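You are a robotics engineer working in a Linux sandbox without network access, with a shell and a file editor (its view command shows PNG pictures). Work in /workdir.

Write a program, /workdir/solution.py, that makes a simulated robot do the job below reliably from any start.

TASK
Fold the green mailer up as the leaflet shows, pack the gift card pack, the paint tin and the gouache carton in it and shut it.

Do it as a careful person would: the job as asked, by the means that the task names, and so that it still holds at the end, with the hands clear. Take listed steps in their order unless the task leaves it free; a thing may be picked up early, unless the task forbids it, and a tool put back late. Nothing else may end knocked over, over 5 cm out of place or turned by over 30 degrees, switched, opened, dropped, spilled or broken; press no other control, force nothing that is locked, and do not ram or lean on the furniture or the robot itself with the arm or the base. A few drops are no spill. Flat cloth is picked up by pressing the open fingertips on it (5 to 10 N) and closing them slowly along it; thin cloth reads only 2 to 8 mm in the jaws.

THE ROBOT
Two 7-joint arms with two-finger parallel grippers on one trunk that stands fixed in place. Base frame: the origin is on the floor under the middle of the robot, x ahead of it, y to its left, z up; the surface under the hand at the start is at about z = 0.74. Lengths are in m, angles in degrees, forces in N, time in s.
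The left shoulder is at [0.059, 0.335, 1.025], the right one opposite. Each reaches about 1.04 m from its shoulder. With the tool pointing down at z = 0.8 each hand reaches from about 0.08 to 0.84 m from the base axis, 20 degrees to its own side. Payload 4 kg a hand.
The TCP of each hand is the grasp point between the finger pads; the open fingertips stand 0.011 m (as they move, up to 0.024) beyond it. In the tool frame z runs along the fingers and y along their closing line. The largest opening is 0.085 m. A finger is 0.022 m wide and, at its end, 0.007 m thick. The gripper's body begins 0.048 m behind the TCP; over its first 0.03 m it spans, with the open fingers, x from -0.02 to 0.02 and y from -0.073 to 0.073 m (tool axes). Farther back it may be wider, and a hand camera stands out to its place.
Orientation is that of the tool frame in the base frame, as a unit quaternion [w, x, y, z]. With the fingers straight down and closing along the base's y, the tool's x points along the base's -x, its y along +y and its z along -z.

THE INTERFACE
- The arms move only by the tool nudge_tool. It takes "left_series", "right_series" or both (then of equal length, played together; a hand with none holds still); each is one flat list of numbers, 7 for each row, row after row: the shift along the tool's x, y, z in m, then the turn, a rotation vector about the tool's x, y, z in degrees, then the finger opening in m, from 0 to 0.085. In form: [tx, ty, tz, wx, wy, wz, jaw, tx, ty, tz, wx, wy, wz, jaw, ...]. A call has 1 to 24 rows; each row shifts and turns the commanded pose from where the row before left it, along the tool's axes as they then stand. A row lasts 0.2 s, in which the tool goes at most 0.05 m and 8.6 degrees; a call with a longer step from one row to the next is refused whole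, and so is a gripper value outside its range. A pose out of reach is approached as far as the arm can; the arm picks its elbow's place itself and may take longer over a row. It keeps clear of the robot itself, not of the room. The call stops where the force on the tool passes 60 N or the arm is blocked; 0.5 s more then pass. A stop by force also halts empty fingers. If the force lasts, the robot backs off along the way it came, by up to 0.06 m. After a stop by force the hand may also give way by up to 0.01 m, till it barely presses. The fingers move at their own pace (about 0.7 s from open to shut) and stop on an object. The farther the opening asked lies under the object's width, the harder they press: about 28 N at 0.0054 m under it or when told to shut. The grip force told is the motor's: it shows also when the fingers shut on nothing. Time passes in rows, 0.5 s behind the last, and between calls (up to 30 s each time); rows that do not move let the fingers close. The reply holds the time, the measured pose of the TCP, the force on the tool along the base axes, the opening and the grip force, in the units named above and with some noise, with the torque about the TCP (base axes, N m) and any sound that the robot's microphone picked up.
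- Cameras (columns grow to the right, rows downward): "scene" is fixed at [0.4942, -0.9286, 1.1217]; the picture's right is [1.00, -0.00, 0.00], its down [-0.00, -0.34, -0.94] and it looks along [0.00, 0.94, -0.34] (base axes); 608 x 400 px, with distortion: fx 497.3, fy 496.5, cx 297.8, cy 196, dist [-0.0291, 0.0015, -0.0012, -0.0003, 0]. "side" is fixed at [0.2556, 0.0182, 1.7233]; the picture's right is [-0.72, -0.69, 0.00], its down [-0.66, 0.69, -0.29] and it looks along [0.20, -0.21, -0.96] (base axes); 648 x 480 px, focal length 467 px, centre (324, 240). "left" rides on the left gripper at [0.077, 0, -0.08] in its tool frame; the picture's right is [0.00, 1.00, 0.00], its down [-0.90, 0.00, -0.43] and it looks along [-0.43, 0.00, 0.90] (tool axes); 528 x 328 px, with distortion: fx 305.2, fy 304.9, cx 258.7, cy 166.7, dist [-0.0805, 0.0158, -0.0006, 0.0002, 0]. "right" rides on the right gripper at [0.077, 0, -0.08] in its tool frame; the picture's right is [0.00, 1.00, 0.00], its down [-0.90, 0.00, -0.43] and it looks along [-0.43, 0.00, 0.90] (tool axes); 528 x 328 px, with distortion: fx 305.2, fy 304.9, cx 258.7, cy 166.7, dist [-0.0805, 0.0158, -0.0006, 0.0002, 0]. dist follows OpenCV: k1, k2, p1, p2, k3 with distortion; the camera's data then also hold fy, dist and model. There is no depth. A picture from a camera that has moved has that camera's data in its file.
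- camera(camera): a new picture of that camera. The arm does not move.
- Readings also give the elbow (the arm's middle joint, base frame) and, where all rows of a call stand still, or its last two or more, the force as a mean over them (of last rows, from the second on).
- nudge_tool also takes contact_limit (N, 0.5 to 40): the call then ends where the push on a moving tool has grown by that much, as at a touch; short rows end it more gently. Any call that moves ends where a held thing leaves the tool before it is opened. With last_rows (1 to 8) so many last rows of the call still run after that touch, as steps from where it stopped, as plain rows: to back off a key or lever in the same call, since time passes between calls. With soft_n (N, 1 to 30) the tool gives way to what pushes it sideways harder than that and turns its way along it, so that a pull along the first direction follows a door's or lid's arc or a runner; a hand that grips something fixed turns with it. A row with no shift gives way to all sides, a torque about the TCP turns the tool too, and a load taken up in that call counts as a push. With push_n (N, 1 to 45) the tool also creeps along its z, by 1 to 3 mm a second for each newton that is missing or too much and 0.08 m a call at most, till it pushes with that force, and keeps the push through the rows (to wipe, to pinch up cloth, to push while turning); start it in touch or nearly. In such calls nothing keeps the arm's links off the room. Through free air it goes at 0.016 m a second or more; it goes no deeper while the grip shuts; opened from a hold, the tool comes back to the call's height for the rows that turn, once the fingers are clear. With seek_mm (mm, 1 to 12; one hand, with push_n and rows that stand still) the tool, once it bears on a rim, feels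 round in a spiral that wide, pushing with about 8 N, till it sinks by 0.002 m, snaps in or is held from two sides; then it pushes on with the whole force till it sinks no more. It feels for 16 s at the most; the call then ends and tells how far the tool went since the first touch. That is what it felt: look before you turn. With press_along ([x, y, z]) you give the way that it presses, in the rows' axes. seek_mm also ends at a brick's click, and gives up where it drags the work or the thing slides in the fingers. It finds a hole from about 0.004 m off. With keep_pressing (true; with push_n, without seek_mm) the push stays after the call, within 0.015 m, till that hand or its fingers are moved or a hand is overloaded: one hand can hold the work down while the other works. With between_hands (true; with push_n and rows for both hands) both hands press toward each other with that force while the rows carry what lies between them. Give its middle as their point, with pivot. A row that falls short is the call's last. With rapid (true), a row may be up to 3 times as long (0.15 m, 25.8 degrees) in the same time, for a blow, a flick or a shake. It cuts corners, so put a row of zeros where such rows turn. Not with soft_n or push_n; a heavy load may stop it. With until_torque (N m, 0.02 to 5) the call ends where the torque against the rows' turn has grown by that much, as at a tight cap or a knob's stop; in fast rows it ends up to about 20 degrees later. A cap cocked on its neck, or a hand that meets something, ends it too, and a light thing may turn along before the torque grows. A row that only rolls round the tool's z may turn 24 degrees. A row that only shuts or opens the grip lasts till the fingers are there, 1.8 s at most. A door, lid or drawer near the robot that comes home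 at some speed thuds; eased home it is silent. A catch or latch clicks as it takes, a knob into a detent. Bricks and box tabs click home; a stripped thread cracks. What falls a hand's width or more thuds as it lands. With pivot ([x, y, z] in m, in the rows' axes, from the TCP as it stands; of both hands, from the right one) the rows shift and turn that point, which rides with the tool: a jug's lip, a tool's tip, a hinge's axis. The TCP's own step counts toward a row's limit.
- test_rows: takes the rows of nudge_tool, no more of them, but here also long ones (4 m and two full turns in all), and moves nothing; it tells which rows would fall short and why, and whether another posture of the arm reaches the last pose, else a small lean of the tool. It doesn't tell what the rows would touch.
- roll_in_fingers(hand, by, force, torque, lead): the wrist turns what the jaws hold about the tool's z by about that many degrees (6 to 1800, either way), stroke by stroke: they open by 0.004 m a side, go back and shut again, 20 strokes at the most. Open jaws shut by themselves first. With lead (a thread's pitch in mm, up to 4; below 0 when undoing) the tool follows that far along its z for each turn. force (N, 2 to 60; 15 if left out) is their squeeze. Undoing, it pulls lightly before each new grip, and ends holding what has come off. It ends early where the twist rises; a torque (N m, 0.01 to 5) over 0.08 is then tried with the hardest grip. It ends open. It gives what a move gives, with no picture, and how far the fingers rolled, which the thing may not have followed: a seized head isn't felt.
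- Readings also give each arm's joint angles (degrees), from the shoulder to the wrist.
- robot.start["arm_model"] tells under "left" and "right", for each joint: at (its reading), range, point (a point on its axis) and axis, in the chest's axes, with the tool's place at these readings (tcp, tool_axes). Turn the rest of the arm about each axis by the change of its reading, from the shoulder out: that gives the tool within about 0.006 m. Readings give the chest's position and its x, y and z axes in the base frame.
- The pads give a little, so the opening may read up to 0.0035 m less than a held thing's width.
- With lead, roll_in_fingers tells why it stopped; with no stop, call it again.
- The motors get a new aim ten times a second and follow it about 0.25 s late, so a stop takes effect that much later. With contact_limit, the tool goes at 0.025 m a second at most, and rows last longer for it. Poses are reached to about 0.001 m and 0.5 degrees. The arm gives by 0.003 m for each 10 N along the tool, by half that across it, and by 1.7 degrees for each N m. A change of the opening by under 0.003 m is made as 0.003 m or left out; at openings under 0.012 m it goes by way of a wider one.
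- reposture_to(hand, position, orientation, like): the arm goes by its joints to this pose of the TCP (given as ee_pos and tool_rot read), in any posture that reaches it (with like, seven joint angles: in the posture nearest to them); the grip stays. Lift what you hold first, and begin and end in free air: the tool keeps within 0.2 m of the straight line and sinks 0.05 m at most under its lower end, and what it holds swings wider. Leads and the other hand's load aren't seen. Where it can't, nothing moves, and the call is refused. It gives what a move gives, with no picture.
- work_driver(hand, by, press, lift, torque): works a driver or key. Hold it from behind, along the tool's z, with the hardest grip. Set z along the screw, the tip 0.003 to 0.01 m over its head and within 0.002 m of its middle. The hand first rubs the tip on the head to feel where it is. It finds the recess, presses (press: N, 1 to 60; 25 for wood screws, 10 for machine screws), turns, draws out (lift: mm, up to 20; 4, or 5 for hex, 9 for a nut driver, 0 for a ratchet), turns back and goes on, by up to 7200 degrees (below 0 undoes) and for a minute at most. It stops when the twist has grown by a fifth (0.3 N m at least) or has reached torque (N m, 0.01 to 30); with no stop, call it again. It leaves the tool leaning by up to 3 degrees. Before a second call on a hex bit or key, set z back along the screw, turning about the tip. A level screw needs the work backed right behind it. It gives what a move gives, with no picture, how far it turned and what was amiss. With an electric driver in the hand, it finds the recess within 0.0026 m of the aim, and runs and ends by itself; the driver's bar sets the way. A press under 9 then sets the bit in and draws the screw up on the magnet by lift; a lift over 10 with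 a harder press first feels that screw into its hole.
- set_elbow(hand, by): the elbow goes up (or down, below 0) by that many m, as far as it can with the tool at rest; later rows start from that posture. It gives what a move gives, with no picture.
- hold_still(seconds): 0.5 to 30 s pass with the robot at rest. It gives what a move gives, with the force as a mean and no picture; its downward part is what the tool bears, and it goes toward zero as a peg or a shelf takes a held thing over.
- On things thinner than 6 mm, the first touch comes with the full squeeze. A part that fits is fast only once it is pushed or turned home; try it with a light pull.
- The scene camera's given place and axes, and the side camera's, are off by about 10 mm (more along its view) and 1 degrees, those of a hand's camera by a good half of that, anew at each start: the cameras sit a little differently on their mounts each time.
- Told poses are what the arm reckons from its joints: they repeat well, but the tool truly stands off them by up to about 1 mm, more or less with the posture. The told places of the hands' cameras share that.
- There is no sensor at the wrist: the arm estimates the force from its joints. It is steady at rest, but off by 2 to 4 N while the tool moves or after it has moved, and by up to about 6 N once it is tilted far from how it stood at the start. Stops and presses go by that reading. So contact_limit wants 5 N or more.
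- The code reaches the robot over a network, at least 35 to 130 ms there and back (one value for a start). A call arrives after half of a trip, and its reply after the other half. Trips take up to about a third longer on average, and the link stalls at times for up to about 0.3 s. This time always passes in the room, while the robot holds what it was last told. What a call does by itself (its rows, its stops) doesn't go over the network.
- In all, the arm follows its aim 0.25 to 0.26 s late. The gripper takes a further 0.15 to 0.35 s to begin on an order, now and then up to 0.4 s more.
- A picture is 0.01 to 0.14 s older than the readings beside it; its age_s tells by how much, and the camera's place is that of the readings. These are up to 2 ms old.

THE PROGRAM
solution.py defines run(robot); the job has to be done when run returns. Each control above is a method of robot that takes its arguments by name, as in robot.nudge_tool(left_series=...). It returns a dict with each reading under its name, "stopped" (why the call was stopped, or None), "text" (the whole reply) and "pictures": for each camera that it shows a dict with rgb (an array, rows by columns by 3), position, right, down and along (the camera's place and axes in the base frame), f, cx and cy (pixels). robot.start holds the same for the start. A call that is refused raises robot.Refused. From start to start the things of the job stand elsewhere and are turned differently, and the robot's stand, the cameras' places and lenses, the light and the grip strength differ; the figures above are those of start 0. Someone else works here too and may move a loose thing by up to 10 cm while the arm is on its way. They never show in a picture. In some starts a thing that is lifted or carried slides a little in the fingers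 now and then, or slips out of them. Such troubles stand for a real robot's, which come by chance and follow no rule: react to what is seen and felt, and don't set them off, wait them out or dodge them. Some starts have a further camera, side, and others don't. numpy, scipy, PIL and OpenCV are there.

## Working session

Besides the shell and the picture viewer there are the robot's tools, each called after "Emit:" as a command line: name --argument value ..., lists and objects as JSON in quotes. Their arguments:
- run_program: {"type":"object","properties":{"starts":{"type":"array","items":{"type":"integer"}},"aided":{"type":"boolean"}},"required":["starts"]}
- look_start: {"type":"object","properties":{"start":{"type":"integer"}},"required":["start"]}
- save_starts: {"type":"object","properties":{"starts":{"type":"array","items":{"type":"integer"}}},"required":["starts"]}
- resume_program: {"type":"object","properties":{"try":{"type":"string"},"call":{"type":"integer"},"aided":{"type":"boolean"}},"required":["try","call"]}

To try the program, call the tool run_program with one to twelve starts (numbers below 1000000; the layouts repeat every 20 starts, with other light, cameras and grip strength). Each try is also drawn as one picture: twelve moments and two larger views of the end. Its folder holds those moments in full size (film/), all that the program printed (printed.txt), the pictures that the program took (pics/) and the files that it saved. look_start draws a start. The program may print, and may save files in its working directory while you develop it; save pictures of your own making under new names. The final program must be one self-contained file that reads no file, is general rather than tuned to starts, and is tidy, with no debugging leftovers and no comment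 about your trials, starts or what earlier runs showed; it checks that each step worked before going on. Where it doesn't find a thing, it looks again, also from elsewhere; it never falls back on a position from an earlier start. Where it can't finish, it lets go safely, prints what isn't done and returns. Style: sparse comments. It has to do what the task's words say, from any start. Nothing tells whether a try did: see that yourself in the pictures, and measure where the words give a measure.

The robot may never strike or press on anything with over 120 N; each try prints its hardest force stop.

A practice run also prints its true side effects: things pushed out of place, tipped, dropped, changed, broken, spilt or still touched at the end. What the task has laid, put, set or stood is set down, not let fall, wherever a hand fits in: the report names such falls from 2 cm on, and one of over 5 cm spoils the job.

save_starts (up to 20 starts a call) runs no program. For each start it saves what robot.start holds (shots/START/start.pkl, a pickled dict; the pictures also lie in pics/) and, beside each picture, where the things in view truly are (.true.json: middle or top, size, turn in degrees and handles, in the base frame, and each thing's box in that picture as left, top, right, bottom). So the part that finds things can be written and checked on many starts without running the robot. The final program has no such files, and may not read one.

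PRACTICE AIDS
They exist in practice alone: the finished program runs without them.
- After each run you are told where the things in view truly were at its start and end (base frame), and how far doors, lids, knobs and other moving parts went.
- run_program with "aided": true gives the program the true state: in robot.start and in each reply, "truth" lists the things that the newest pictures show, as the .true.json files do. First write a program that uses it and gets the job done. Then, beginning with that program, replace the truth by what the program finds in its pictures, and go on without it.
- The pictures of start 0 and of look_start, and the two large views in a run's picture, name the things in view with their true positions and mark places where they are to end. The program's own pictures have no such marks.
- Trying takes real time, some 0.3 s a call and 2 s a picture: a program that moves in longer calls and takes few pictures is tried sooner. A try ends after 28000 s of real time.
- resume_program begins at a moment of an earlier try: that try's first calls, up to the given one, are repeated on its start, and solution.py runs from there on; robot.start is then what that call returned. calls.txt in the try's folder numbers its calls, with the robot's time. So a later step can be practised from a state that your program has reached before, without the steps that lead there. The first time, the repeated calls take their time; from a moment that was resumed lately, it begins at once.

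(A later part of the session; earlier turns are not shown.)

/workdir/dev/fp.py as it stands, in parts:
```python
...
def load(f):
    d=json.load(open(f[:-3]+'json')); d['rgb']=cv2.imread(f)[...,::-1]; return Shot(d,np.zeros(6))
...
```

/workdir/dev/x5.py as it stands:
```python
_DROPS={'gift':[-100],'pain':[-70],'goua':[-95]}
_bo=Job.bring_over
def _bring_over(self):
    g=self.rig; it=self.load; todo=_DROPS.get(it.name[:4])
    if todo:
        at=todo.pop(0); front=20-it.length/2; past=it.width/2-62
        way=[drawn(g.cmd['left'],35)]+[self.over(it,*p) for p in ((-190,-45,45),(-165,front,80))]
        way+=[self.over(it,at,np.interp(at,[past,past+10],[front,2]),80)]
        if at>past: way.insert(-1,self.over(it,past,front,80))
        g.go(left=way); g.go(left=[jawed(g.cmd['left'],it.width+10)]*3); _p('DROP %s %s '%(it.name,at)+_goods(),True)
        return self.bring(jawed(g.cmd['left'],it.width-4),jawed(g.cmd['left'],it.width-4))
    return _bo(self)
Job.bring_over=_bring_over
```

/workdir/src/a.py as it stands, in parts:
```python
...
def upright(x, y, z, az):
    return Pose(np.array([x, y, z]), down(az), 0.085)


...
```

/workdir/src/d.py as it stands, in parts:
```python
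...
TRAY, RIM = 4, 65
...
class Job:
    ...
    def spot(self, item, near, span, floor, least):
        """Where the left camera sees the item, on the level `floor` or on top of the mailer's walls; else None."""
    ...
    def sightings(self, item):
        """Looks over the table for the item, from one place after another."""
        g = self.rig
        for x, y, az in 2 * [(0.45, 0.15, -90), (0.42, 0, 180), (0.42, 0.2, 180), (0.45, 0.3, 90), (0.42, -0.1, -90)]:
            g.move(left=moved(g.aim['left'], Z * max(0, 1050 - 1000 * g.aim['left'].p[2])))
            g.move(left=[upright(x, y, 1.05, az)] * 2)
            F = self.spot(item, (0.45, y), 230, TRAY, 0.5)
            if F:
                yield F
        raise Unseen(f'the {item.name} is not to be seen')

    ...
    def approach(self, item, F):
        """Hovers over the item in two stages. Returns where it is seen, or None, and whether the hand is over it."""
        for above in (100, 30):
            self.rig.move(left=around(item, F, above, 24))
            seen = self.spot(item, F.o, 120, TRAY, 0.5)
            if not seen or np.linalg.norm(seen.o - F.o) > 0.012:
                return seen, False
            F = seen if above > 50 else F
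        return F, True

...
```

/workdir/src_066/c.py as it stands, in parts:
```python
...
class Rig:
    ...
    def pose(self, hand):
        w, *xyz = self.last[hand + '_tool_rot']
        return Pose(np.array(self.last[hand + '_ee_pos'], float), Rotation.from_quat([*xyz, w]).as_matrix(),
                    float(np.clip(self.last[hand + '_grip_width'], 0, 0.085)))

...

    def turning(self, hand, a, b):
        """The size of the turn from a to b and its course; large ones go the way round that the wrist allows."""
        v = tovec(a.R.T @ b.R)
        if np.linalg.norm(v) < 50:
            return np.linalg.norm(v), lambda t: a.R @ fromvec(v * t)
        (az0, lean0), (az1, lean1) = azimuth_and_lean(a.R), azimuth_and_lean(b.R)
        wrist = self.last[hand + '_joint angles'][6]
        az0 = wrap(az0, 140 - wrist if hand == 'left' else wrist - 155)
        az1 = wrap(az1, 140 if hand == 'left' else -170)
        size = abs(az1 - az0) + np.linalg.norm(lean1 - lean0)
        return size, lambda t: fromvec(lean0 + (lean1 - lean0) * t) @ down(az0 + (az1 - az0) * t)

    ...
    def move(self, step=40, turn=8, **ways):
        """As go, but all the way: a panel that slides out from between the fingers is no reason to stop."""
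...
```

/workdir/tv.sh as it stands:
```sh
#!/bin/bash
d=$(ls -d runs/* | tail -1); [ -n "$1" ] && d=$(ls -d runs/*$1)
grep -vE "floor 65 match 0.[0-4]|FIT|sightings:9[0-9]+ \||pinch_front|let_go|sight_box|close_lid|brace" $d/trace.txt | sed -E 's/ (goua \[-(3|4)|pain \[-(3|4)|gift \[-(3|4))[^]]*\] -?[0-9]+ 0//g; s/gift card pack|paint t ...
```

```bash
cd /workdir && ./tv.sh | head -120
```

```text
[1] bring_home:949 | r [151 -45 175] w=85.0 | box -1,0,0 llw=97 l=-29 rlw=98 tf=49
 ITEM sightings:975  floor 4 match 0.91 at [0.439 0.162] -80 truth-fit [0.1 -2.1 8. ] 2 tilt 0
[6] approach:1007 | l [-372 19 109] w=78.3
 ITEM approach:1008  floor 4 match 0.91 at [0.438 0.162] -80 truth-fit [0.4 -0.6 8. ] 2 tilt 0
[8] approach:1007 | l [-372 18 39] w=78.3
 ITEM approach:1008  floor 4 match 0.93 at [0.438 0.162] -80 truth-fit [0.4 -0.6 8. ] 2 tilt 0
[10] grasp:992 | l [-373 17 9] w=72.5
[11] grasp:997 | l [-373 18 9] w=54.5
[12] pack:1104 | l [-101 -22 84] w=54.5 gift [-102 -23 88] -89 0
[13] pack:1104 | l [-101 -22 87] w=64.4 gift [-102 -23 88] -89 0
DROP  -100 gift [-102 -23 88] -89 0
[14] pack:1104 | l [-101 -22 84] w=50.5 gift [-102 -23 88] -89 0
[15] look_in:1082 | l [-101 -22 84] w=50.5 gift [-102 -23 88] -89 0
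[16] look_in:1084 | l [19 -30 105] w=61.5 gift [-102 -23 88] -89 0
 ITEM look_in:1085  floor 2.7 match 0.13 at [0.389 -0.12 ] -160 truth-fit [-11.5 -8.1 85.3] -19 tilt 0
[18] pack:1109 | l [-192 -54 105] w=61.5 gift [-102 -23 88] -89 0
 ITEM sightings:975  floor 4 match 0.10 at [0.332 0.128] -166 truth-fit [-5.4 245.1 84. ] -13 tilt 0
 ITEM sightings:975  floor 4 match 0.10 at [0.332 0.132] -166 truth-fit [-4.6 248. 84. ] -13 tilt 0
 ITEM sightings:975  floor 4 match 0.06 at [0.516 0.156] -168 truth-fit [170.8 233.6 84. ] -11 tilt 0
 ITEM sightings:975  floor 4 match 0.11 at [0.52 0.214] -130 truth-fit [325.7 112.8 84. ] -49 tilt 0
 ITEM sightings:975  floor 4 match 0.19 at [0.596 -0.171] -200 truth-fit [209. 9. 84.] 21 tilt 0
 ITEM sightings:975  floor 4 match 0.10 at [0.332 0.13 ] -166 truth-fit [-5. 246.5 84. ] -13 tilt 0
 ITEM sightings:975  floor 4 match 0.09 at [0.332 0.133] -166 truth-fit [-4.3 249.4 84. ] -13 tilt 0
 ITEM sightings:975  floor 4 match 0.06 at [0.517 0.158] -166 truth-fit [180.7 228.6 84. ] -13 tilt 0
 ITEM sightings:975  floor 4 match 0.11 at [0.332 0.13 ] -166 truth-fit [-5. 246.5 84. ] -13 tilt 0
 ITEM sightings:975  floor 4 match 0.20 at [0.595 -0.171] -198 truth-fit [207.8 1.3 84. ] 19 tilt 0
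 ITEM sightings:975  floor 4 match 0.17 at [0.33 0.174] -72 truth-fit [288.6 -22.8 84. ] 73 tilt 0
 ITEM sightings:975  floor 4 match 0.72 at [0.403 -0.076] -184 truth-fit [3.7 32.8 84. ] 5 tilt 0
[57] pick:1030 | l [-261 0 299] w=85.0 gift [-102 -23 88] -89 0
[65] carry:683 | r [130 -86 37] w=2.9 | box 1,-2,-0 llw=97 l=-29 rlw=98
[68] shift_box:945 | r [150 -45 175] w=84.7 | box -66,30,0 llw=97 l=-29 rlw=98
[69] approach:1007 | l [-202 14 110] w=78.3 gift [-167 7 88] -89 0
 ITEM approach:1008  floor 4 match 0.64 at [0.402 -0.076] -184 truth-fit [2.2 32.7 84. ] 5 tilt 0
[71] approach:1007 | l [-201 12 40] w=78.3 gift [-167 7 88] -89 0
 ITEM approach:1008  floor 4 match 0.38 at [0.4 -0.077] -180 truth-fit [3. 31. 84.] 1 tilt 0
[73] pick:1035 | l [-201 13 89] w=78.3 gift [-167 7 88] -89 0
 NOTE 75 ['the left forearm leant on something, up to 14 N']
 ITEM sightings:975  floor 4 match 0.20 at [0.712 -0.081] -180 truth-fit [315. 27. 84.] 1 tilt 0
 NOTE 77 ['the left forearm leant on something, up to 8 N']
 NOTE 78 ['the left upper arm leant on something, up to 41 N', 'hardest press of base, trunk or arm so far: 34 N', 'stopped in row 5 (left hand): the arm was blocked; the
 NOTE 79 ['the left upper arm leant on something, up to 8 N', 'hardest press of base, trunk or arm so far: 34 N']
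[79] withdraw:1218 | l [-478 32 298] w=85.0 ELBOW 0.50 | box -66,30,0 llw=97 l=-29 rlw=98
 NOTE 80 ['the left upper arm leant on something, up to 12 N', 'hardest press of base, trunk or arm so far: 34 N']
[80] withdraw:1219 | l [-480 32 378] w=85.0 ELBOW 0.47 | box -66,30,0 llw=97 l=-29 rlw=98
 NOTE 81 ['hardest press of base, trunk or arm so far: 34 N']
[81] withdraw:1218 | r [150 -45 175] w=84.7 ELBOW 0.47 | box -66,30,0 llw=97 l=-29 rlw=98
 NOTE 82 ['hardest press of base, trunk or arm so far: 34 N']
[82] withdraw:1219 | r [174 -50 252] w=84.7 ELBOW 0.47 | box -66,30,0 llw=97 l=-29 rlw=98
END | box -66,30,0 llw=97 l=-29 rlw=98 gift [-167 7 88] -89 0
```

```bash
cd /workdir && grep -n "ELBOW\|NOTE\|sightings:97[0-9] |" runs/072_start29/trace.txt | cut -c1-200; python3 - <<'E'
import pickle,numpy as np
L=pickle.load(open('runs/072_start29/log.pkl','rb'))
for k in sorted(L):
    s=L[k]['start']; print(k,np.round(s['left_ee_pos'],2),np.round(s['left_elbow'],2),np.round(s['left_joint angles']).astype(int))
E
ls runs/072_start29/film
```

```text
3:[3] t=394.2 sightings:973 | l [-161 30 289] w=38.9 | box -1,0,0 llw=97 l=-29 rlw=98 tf=49
4:[4] t=398.0 sightings:974 | l [-361 31 299] w=85.0 | box -1,0,0 llw=97 l=-29 rlw=98 tf=49
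24:[19] t=420.6 sightings:973 | l [-191 -55 292] w=61.5 | box -1,0,0 llw=97 l=-29 rlw=98
25:[20] t=423.7 sightings:974 | l [-361 30 299] w=85.0 | box -1,0,0 llw=97 l=-29 rlw=98
28:[22] t=425.1 sightings:973 | l [-361 30 299] w=85.0 | box -1,0,0 llw=97 l=-29 rlw=98
29:[23] t=428.2 sightings:974 | l [-211 0 298] w=85.0 | box -1,0,0 llw=97 l=-29 rlw=98
32:[25] t=429.6 sightings:973 | l [-211 0 299] w=85.0 | box -1,0,0 llw=97 l=-29 rlw=98
33:[26] t=431.4 sightings:974 | l [-411 0 299] w=85.0 ELBOW 0.45 | box -1,0,0 llw=97 l=-29 rlw=98
36:[28] t=432.8 sightings:973 | l [-411 0 299] w=85.0 ELBOW 0.45 | box -1,0,0 llw=97 l=-29 rlw=98
37:[30] t=440.8 sightings:974 | l [-511 30 299] w=85.0 | box -1,0,0 llw=97 l=-29 rlw=98
40:[32] t=442.2 sightings:973 | l [-511 30 299] w=85.0 | box -1,0,0 llw=97 l=-29 rlw=98
41:[33] t=447.7 sightings:974 | l [-111 0 299] w=85.0 | box -1,0,0 llw=97 l=-29 rlw=98
44:[35] t=449.1 sightings:973 | l [-111 0 299] w=85.0 | box -1,0,0 llw=97 l=-29 rlw=98
45:[36] t=451.3 sightings:974 | l [-362 30 299] w=85.0 | box -1,0,0 llw=97 l=-29 rlw=98
48:[38] t=452.6 sightings:973 | l [-361 30 299] w=85.0 | box -1,0,0 llw=97 l=-29 rlw=98
49:[39] t=455.8 sightings:974 | l [-211 0 299] w=85.0 | box -1,0,0 llw=97 l=-29 rlw=98
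52:[41] t=457.2 sightings:973 | l [-211 0 299] w=85.0 | box -1,0,0 llw=97 l=-29 rlw=98
53:[42] t=458.9 sightings:974 | l [-411 0 299] w=85.0 ELBOW 0.49 | box -1,0,0 llw=97 l=-29 rlw=98
56:[44] t=460.4 sightings:973 | l [-411 0 299] w=85.0 ELBOW 0.49 | box -1,0,0 llw=97 l=-29 rlw=98
57:[46] t=468.4 sightings:974 | l [-511 30 299] w=85.0 | box -1,0,0 llw=97 l=-29 rlw=98
60:[48] t=469.9 sightings:973 | l [-511 30 299] w=85.0 | box -1,0,0 llw=97 l=-29 rlw=98
61:[49] t=476.0 sightings:974 | l [-111 0 299] w=85.0 | box -1,0,0 llw=97 l=-29 rlw=98
64:[51] t=477.4 sightings:973 | l [-111 0 299] w=85.0 | box -1,0,0 llw=97 l=-29 rlw=98
65:[52] t=479.7 sightings:974 | l [-362 30 300] w=85.0 ELBOW 0.43 | box -1,0,0 llw=97 l=-29 rlw=98
68:[54] t=483.0 sightings:973 | l [-361 30 299] w=85.0 ELBOW 0.43 | box -1,0,0 llw=97 l=-29 rlw=98
69:[55] t=486.2 sightings:974 | l [-211 1 299] w=85.0 | box -1,0,0 llw=97 l=-29 rlw=98
91:[74] t=513.3 sightings:973 | l [-201 12 297] w=78.3 | box -66,30,0 llw=97 l=-29 rlw=98
92: NOTE 75 ['the left forearm leant on something, up to 14 N']
93:[75] t=515.5 sightings:974 | l [-476 30 298] w=85.0 ELBOW 0.50 | box -66,30,0 llw=97 l=-29 rlw=98
96: NOTE 77 ['the left forearm leant on something, up to 8 N']
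97:[77] t=518.4 sightings:973 | l [-476 30 298] w=85.0 ELBOW 0.50 | box -66,30,0 llw=97 l=-29 rlw=98
98: NOTE 78 ['the left upper arm leant on something, up to 41 N', 'hardest press of base, trunk or arm so far: 34 N', 'stopped in row 5 (left hand): the arm was blocked; the commanded pose is now the 
99:[78] t=519.7 sightings:974 | l [-478 31 298] e=[97 -29 -1] w=85.0 ELBOW 0.50 | box -66,30,0 llw=97 l=-29 rlw=98
100: NOTE 79 ['the left upper arm leant on something, up to 8 N', 'hardest press of base, trunk or arm so far: 34 N']
101:[79] t=520.9 withdraw:1218 | l [-478 32 298] w=85.0 ELBOW 0.50 | box -66,30,0 llw=97 l=-29 rlw=98
102: NOTE 80 ['the left upper arm leant on something, up to 12 N', 'hardest press of base, trunk or arm so far: 34 N']
103:[80] t=524.6 withdraw:1219 | l [-480 32 378] w=85.0 ELBOW 0.47 | box -66,30,0 llw=97 l=-29 rlw=98
104: NOTE 81 ['hardest press of base, trunk or arm so far: 34 N']
105:[81] t=525.8 withdraw:1218 | r [150 -45 175] w=84.7 ELBOW 0.47 | box -66,30,0 llw=97 l=-29 rlw=98
106: NOTE 82 ['hardest press of base, trunk or arm so far: 34 N']
107:[82] t=529.5 withdraw:1219 | r [174 -50 252] w=84.7 ELBOW 0.47 | box -66,30,0 llw=97 l=-29 rlw=98
393.0 [ 0.45 -0.04  0.93] [0.28 0.29 1.38] [ 11  32 -31  96  -6  40 -32]
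394.2 [ 0.45 -0.04  1.05] [0.23 0.31 1.41] [ 10  25 -33  83  -7  59 -36]
398.0 [0.45 0.15 1.05] [0.22 0.36 1.41] [ -8  24 -48  84  17  80  49]
400.4 [0.44 0.16 0.86] [0.29 0.35 1.38] [ -3  34 -38 107  27  49  31]
401.9 [0.44 0.16 0.79] [0.33 0.33 1.35] [  2  40 -32 111  34  38  25]
404.3 [0.44 0.16 0.76] [0.35 0.32 1.33] [  4  43 -29 112  36  34  23]
405.8 [0.44 0.16 0.77] [0.34 0.32 1.33] [  4  43 -29 112  36  34  23]
410.1 [ 0.4  -0.11  0.84] [0.38 0.19 1.26] [ 25  57 -57  79  48  70  94]
411.7 [ 0.4  -0.11  0.84] [0.38 0.19 1.26] [ 25  57 -57  79  48  70  94]
413.0 [ 0.4  -0.11  0.84] [0.38 0.19 1.26] [ 25  57 -57  79  48  70  94]
413.8 [ 0.4  -0.11  0.84] [0.38 0.19 1.26] [ 25  57 -57  79  48  70  94]
416.6 [ 0.39 -0.23  0.86] [0.34 0.08 1.21] [ 42  65 -54  49  47  83  99]
418.9 [ 0.37 -0.02  0.86] [0.36 0.26 1.31] [ 14  48 -60  97  46  63  92]
420.6 [ 0.37 -0.02  1.05] [0.3  0.29 1.37] [ 12  36 -69  77  34  88 103]
423.7 [0.45 0.15 1.05] [0.22 0.36 1.41] [ -8  24 -49  84  18  80  49]
425.1 [0.45 0.15 1.05] [0.22 0.36 1.41] [ -8  24 -49  84  18  80  49]
428.2 [0.42 0.   1.05] [0.32 0.3  1.35] [  8  40 -68  72  36  91 109]
429.6 [0.42 0.   1.05] [0.32 0.3  1.35] [  8  40 -68  72  36  91 109]
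431.4 [0.42 0.2  1.05] [0.23 0.45 1.39] [-32  31 -83  92  31  84 127]
432.8 [0.42 0.2  1.05] [0.23 0.45 1.39] [-32  31 -83  92  31  84 127]
440.8 [0.45 0.3  1.05] [0.15 0.36 1.43] [-12  13 -20  92   4  76 -99]
442.2 [0.45 0.3  1.05] [0.15 0.36 1.43] [-12  13 -20  92   4  76 -99]
447.7 [ 0.42 -0.1   1.05] [0.32 0.2  1.32] [ 28  45 -57  54  37  96  18]
449.1 [ 0.42 -0.1   1.05] [0.32 0.2  1.32] [ 28  45 -57  54  37  96  18]
451.3 [0.45 0.15 1.05] [0.26 0.4  1.39] [-17  31 -69  84  29  84  38]
452.6 [0.45 0.15 1.05] [0.26 0.4  1.39] [-17  32 -69  84  29  84  38]
455.8 [0.42 0.   1.05] [0.36 0.31 1.32] [  6  47 -83  72  47  97 101]
457.2 [0.42 0.   1.05] [0.36 0.31 1.32] [  6  47 -83  72  47  97 101]
458.9 [0.42 0.2  1.05] [0.3  0.49 1.33] [ -31   45 -100   92   44   95  112]
460.4 [0.42 0.2  1.05] [0.3  0.49 1.33] [ -31   45 -100   92   44   95  112]
468.4 [0.45 0.3  1.05] [0.15 0.37 1.43] [ -22   14  -33   92    8   76 -102]
469.9 [0.45 0.3  1.05] [0.15 0.37 1.43] [ -22   14  -33   92    8   76 -102]
476.0 [ 0.42 -0.1   1.05] [0.34 0.2  1.31] [ 26  48 -66  54  44  99  15]
477.4 [ 0.42 -0.1   1.05] [0.34 0.2  1.31] [ 26  48 -66  54  44  99  15]
479.7 [0.45 0.15 1.05] [0.3  0.43 1.36] [-20  38 -82  84  38  90  30]
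483.0 [0.45 0.15 1.05] [0.3  0.43 1.36] [-20  38 -82  84  38  90  30]
486.2 [0.42 0.   1.05] [0.39 0.31 1.29] [  6  52 -92  72  54 102  97]
490.4 [0.42 0.05 1.05] [0.39 0.36 1.29] [ -2  52 -96  79  53 102  97]
491.3 [0.42 0.05 1.05] [0.39 0.36 1.29] [ -2  52 -96  79  53 102  97]
492.4 [0.42 0.05 1.05] [0.39 0.36 1.29] [ -2  52 -96  79  53 102  97]
494.3 [0.42 0.05 1.05] [0.39 0.36 1.29] [ -2  52 -96  79  53 102  97]
496.0 [0.42 0.05 1.05] [0.39 0.36 1.29] [ -2  52 -96  79  53 102  97]
497.7 [0.42 0.05 1.05] [0.39 0.36 1.29] [ -2  52 -96  79  53 102  97]
499.2 [0.42 0.05 1.05] [0.39 0.36 1.29] [ -2  52 -96  79  53 102  97]
500.8 [0.42 0.05 1.05] [0.39 0.36 1.29] [ -2  52 -96  79  53 102  97]
501.7 [0.42 0.05 1.05] [0.39 0.36 1.29] [ -2  52 -96  79  53 102  97]
503.3 [0.42 0.05 1.05] [0.39 0.36 1.29] [ -2  52 -96  79  53 102  97]
505.8 [ 0.4  -0.07  0.86] [0.44 0.24 1.19] [ 15  68 -82  83  67  86  88]
508.3 [ 0.4  -0.07  0.79] [0.45 0.23 1.15] [ 16  73 -78  86  72  80  86]
511.6 [ 0.4  -0.07  0.84] [0.44 0.24 1.18] [ 15  69 -81  84  68  84  88]
513.3 [ 0.4  -0.07  1.05] [0.38 0.23 1.28] [ 20  54 -87  62  56 104  99]
515.5 [0.42 0.2  1.05] [0.34 0.5  1.29] [ -29   51 -107   92   50  101  106]
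518.4 [0.42 0.2  1.05] [0.34 0.5  1.29] [ -29   51 -106   92   50  101  106]
519.7 [0.42 0.2  1.05] [0.32 0.5  1.31] [ -31   47 -102   92   46   97   90]
520.9 [0.42 0.2  1.05] [0.32 0.5  1.31] [ -31   47 -102   92   46   97   90]
524.6 [0.42 0.2  1.13] [0.28 0.47 1.36] [ -30   39 -100   79   40  104   99]
525.8 [0.42 0.2  1.13] [0.28 0.47 1.36] [ -30   39 -100   79   40  104   99]
529.5 [0.42 0.2  1.13] [0.28 0.47 1.36] [ -30   39 -100   79   40  104   99]
00_390s.png
01_412s.png
02_412s.png
03_438s.png
04_438s.png
05_466s.png
06_466s.png
07_490s.png
08_490s.png
09_518s.png
10_518s.png
11_530s.png
```

View /workdir/runs/072_start29/film.png

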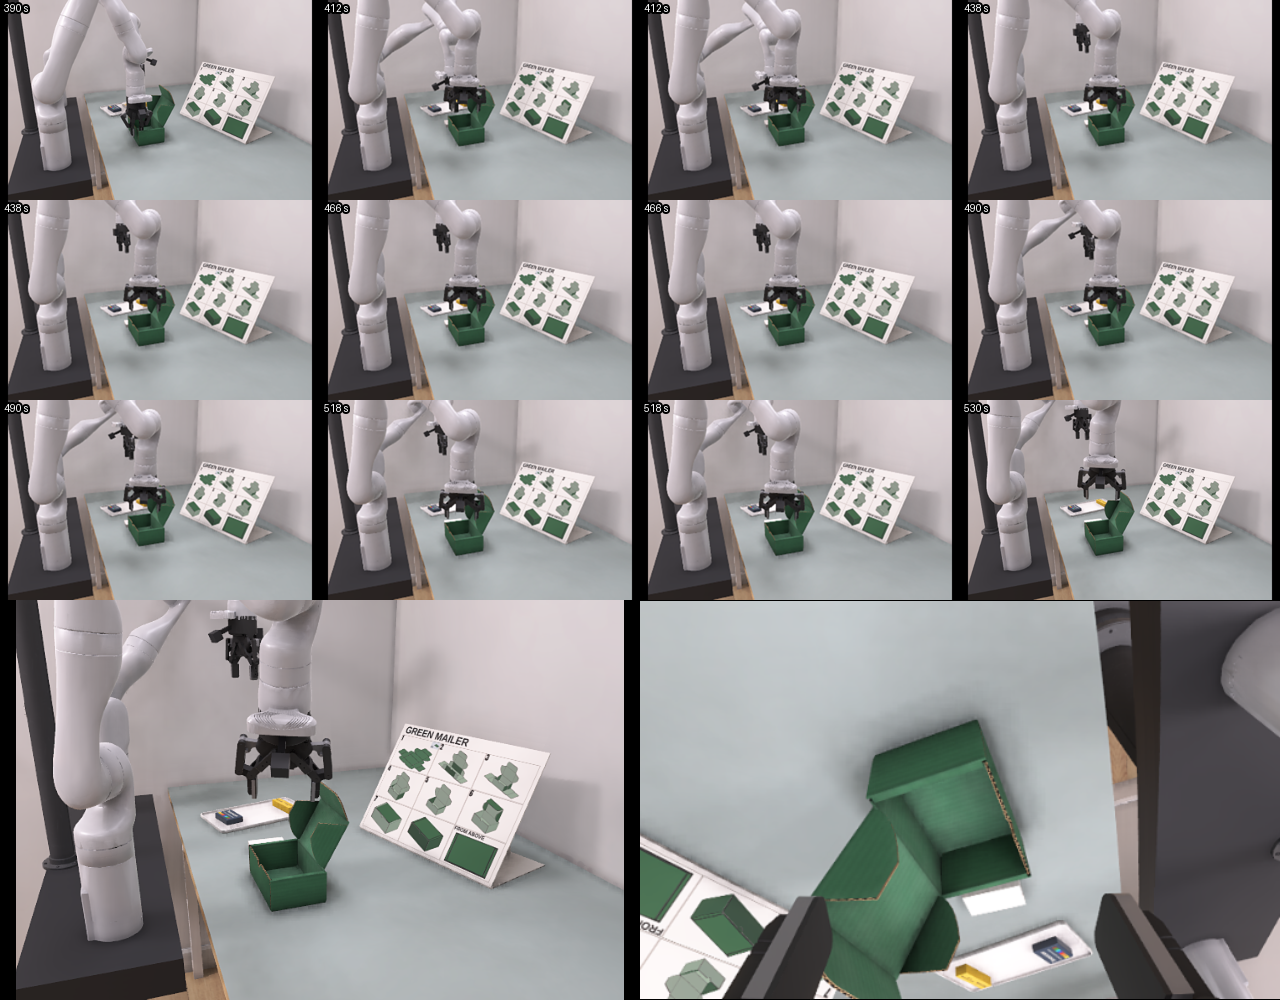

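```bash
cd /workdir && python3 - <<'E'
d=open('src/d.py').read()
d=d.replace('''            g.move(left=[upright(x, y, 1.05, az)] * 2)
''','''            g.move(left=[upright(x, y, 1.05, az)] * 2)
            g.keep_elbow_in()
''').replace("seen = self.spot(item, F.o, 120, TRAY, 0.5)","seen = self.spot(item, F.o, 120, TRAY, 0.5 if item.colour or above > 50 else 0.3)")
open('src/d.py','w').write(d)
c=open('src/c.py').read()
c=c.replace('''    def turning(self''','''    def keep_elbow_in(self):
        """Raises the left elbow once it has sunk outward, where it might meet the room."""
        if self.last['left_joint angles'][2] < -55:
            self.last = self.robot.set_elbow(hand='left', by=0.06)
            self.cmd['left'] = self.pose('left')

    def turning(self''')
open('src/c.py','w').write(c)
E
./mk.py dbg -x dev/x5.py -r 055_start29 391.4 pack_all
```

```text
try 055_start29 call 193 391.4
```

Emit:
resume_program --try "055_start29" --call 193 --aided true

```text
start 29: the program ran to its end; ended at 740 s after 242 calls; force stops 0; side effects: kit tin was dropped, not set down; paint tin was let fall 7 cm into its place; picture: runs/073_start29/film.png
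truly, at the start (base frame, m): green mailer middle [0.4, -0.213, 0.741], turned -118.0 degrees; gift card pack middle [0.437, 0.161, 0.752], turned -78.0 degrees; green mailer inside top [0.404, -0.215, 0.743], turned -118.0 degrees; paint tin middle [0.35, 0.14, 0.752], turned -73.0 degrees; gouache carton middle [0.518, 0.181, 0.753], turned -74.0 degrees; goods tray middle [0.433, 0.16, 0.745], turned -76.0 degrees; green mailer back wall middle [0.476, -0.254, 0.741], turned to -0.0 degrees (shut 90.0, open 0.0); green mailer left back ear middle [0.526, -0.157, 0.741], turned to 0.0 degrees (shut 90.0, open 0.0); green mailer lid middle [0.55, -0.293, 0.741], turned to -0.0 degrees (shut 90.0, open 0.0); green mailer left lid wing middle [0.597, -0.205, 0.741], turned to 0.0 degrees (shut 90.0, open 0.0); green mailer left outer wall middle [0.457, -0.108, 0.741], turned to -0.0 degrees (shut 90.0, open 0.0); green mailer right back ear middle [0.424, -0.349, 0.741], turned to 0.0 degrees (shut 90.0, open 0.0); green mailer right lid wing middle [0.503, -0.382, 0.741], turned to 0.0 degrees (shut 90.0, open 0.0); green mailer left inner wall middle [0.489, -0.047, 0.741], turned to 0.0 degrees (shut 90.0, open 0.0); green mailer left wall top middle [0.473, -0.077, 0.741], turned to 0.0 degrees (shut 90.0, open 0.0); green mailer tuck flap middle [0.621, -0.331, 0.741], turned to -0.0 degrees (shut 90.0, open 0.0)
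truly, at the end (base frame, m): green mailer middle [0.421, -0.21, 0.741], turned -90.0 degrees; gift card pack middle [0.425, -0.228, 0.751], turned -179.0 degrees; green mailer inside top [0.425, -0.21, 0.743], turned -90.0 degrees; paint tin middle [0.405, -0.174, 0.751], turned -179.0 degrees; gouache carton middle [0.423, -0.172, 0.769], turned -180.0 degrees; green mailer left wall top middle [0.421, -0.125, 0.805], turned to 89.7 degrees (shut 90.0, open 0.0); green mailer left lid wing middle [0.419, -0.136, 0.788], turned to 96.8 degrees (shut 90.0, open 0.0); green mailer left outer wall middle [0.421, -0.122, 0.773], turned to 89.6 degrees (shut 90.0, open 0.0); green mailer right wall top middle [0.421, -0.295, 0.805], turned to 89.5 degrees (shut 90.0, open 0.0); green mailer left inner wall middle [0.421, -0.129, 0.774], turned to 89.8 degrees (shut 90.0, open 0.0); green mailer right lid wing middle [0.419, -0.284, 0.788], turned to 97.4 degrees (shut 90.0, open 0.0); green mailer right outer wall middle [0.421, -0.299, 0.773], turned to 89.6 degrees (shut 90.0, open 0.0); green mailer right inner wall middle [0.421, -0.292, 0.774], turned to 89.8 degrees (shut 90.0, open 0.0); green mailer lid middle [0.422, -0.21, 0.811], turned to 82.0 degrees (shut 90.0, open 0.0); green mailer tuck flap middle [0.37, -0.21, 0.789], turned to 96.9 degrees (shut 90.0, open 0.0); green mailer front wall middle [0.367, -0.21, 0.773], turned to 89.8 degrees (shut 90.0, open 0.0)
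truly, parts that move: green mailer back wall turns from 90 (shut) to 0 (open) degrees: -0 at the start, -0 to 91.2 on the way, 91.2 at the end; green mailer left back ear turns from 90 (shut) to 0 (open) degrees: 0 at the start, 0 to 89.5 on the way, 89.5 at the end; green mailer lid turns from 90 (shut) to 0 (open) degrees: -0 at the start, -29.3 to 82.1 on the way, 82 at the end; green mailer left lid wing turns from 90 (shut) to 0 (open) degrees: 0 at the start, 0 to 96.9 on the way, 96.8 at the end; green mailer left outer wall turns from 90 (shut) to 0 (open) degrees: -0 at the start, -0 to 90.4 on the way, 89.6 at the end; green mailer right back ear turns from 90 (shut) to 0 (open) degrees: 0 at the start, 0 to 89.5 on the way, 89.5 at the end; green mailer right lid wing turns from 90 (shut) to 0 (open) degrees: 0 at the start, 0 to 97.5 on the way, 97.4 at the end; green mailer left inner wall turns from 90 (shut) to 0 (open) degrees: 0 at the start, 0 to 89.8 on the way, 89.8 at the end
DROP gift card pack -100 gift [-132 -22 8] -88 180 pain [-350 -70 12] 17 0 goua [-391 98 13] 16 0
DROP paint tin -70 gift [19 3 11] -89 180 pain [-33 -17 19] -90 160 goua [-391 98 13] 16 0
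DROP gouache carton -95 gift [19 3 11] -89 180 pain [-33 -17 19] -90 160 goua [-106 -31 9] -90 180
The mailer is folded, packed and shut.
END | box 1,-0,-0 llw=97 l=82 rlw=97 tf=97 gift [19 3 11] -89 180 pain [-35 -16 11] -89 180 goua [-37 2 29] -90 180
```

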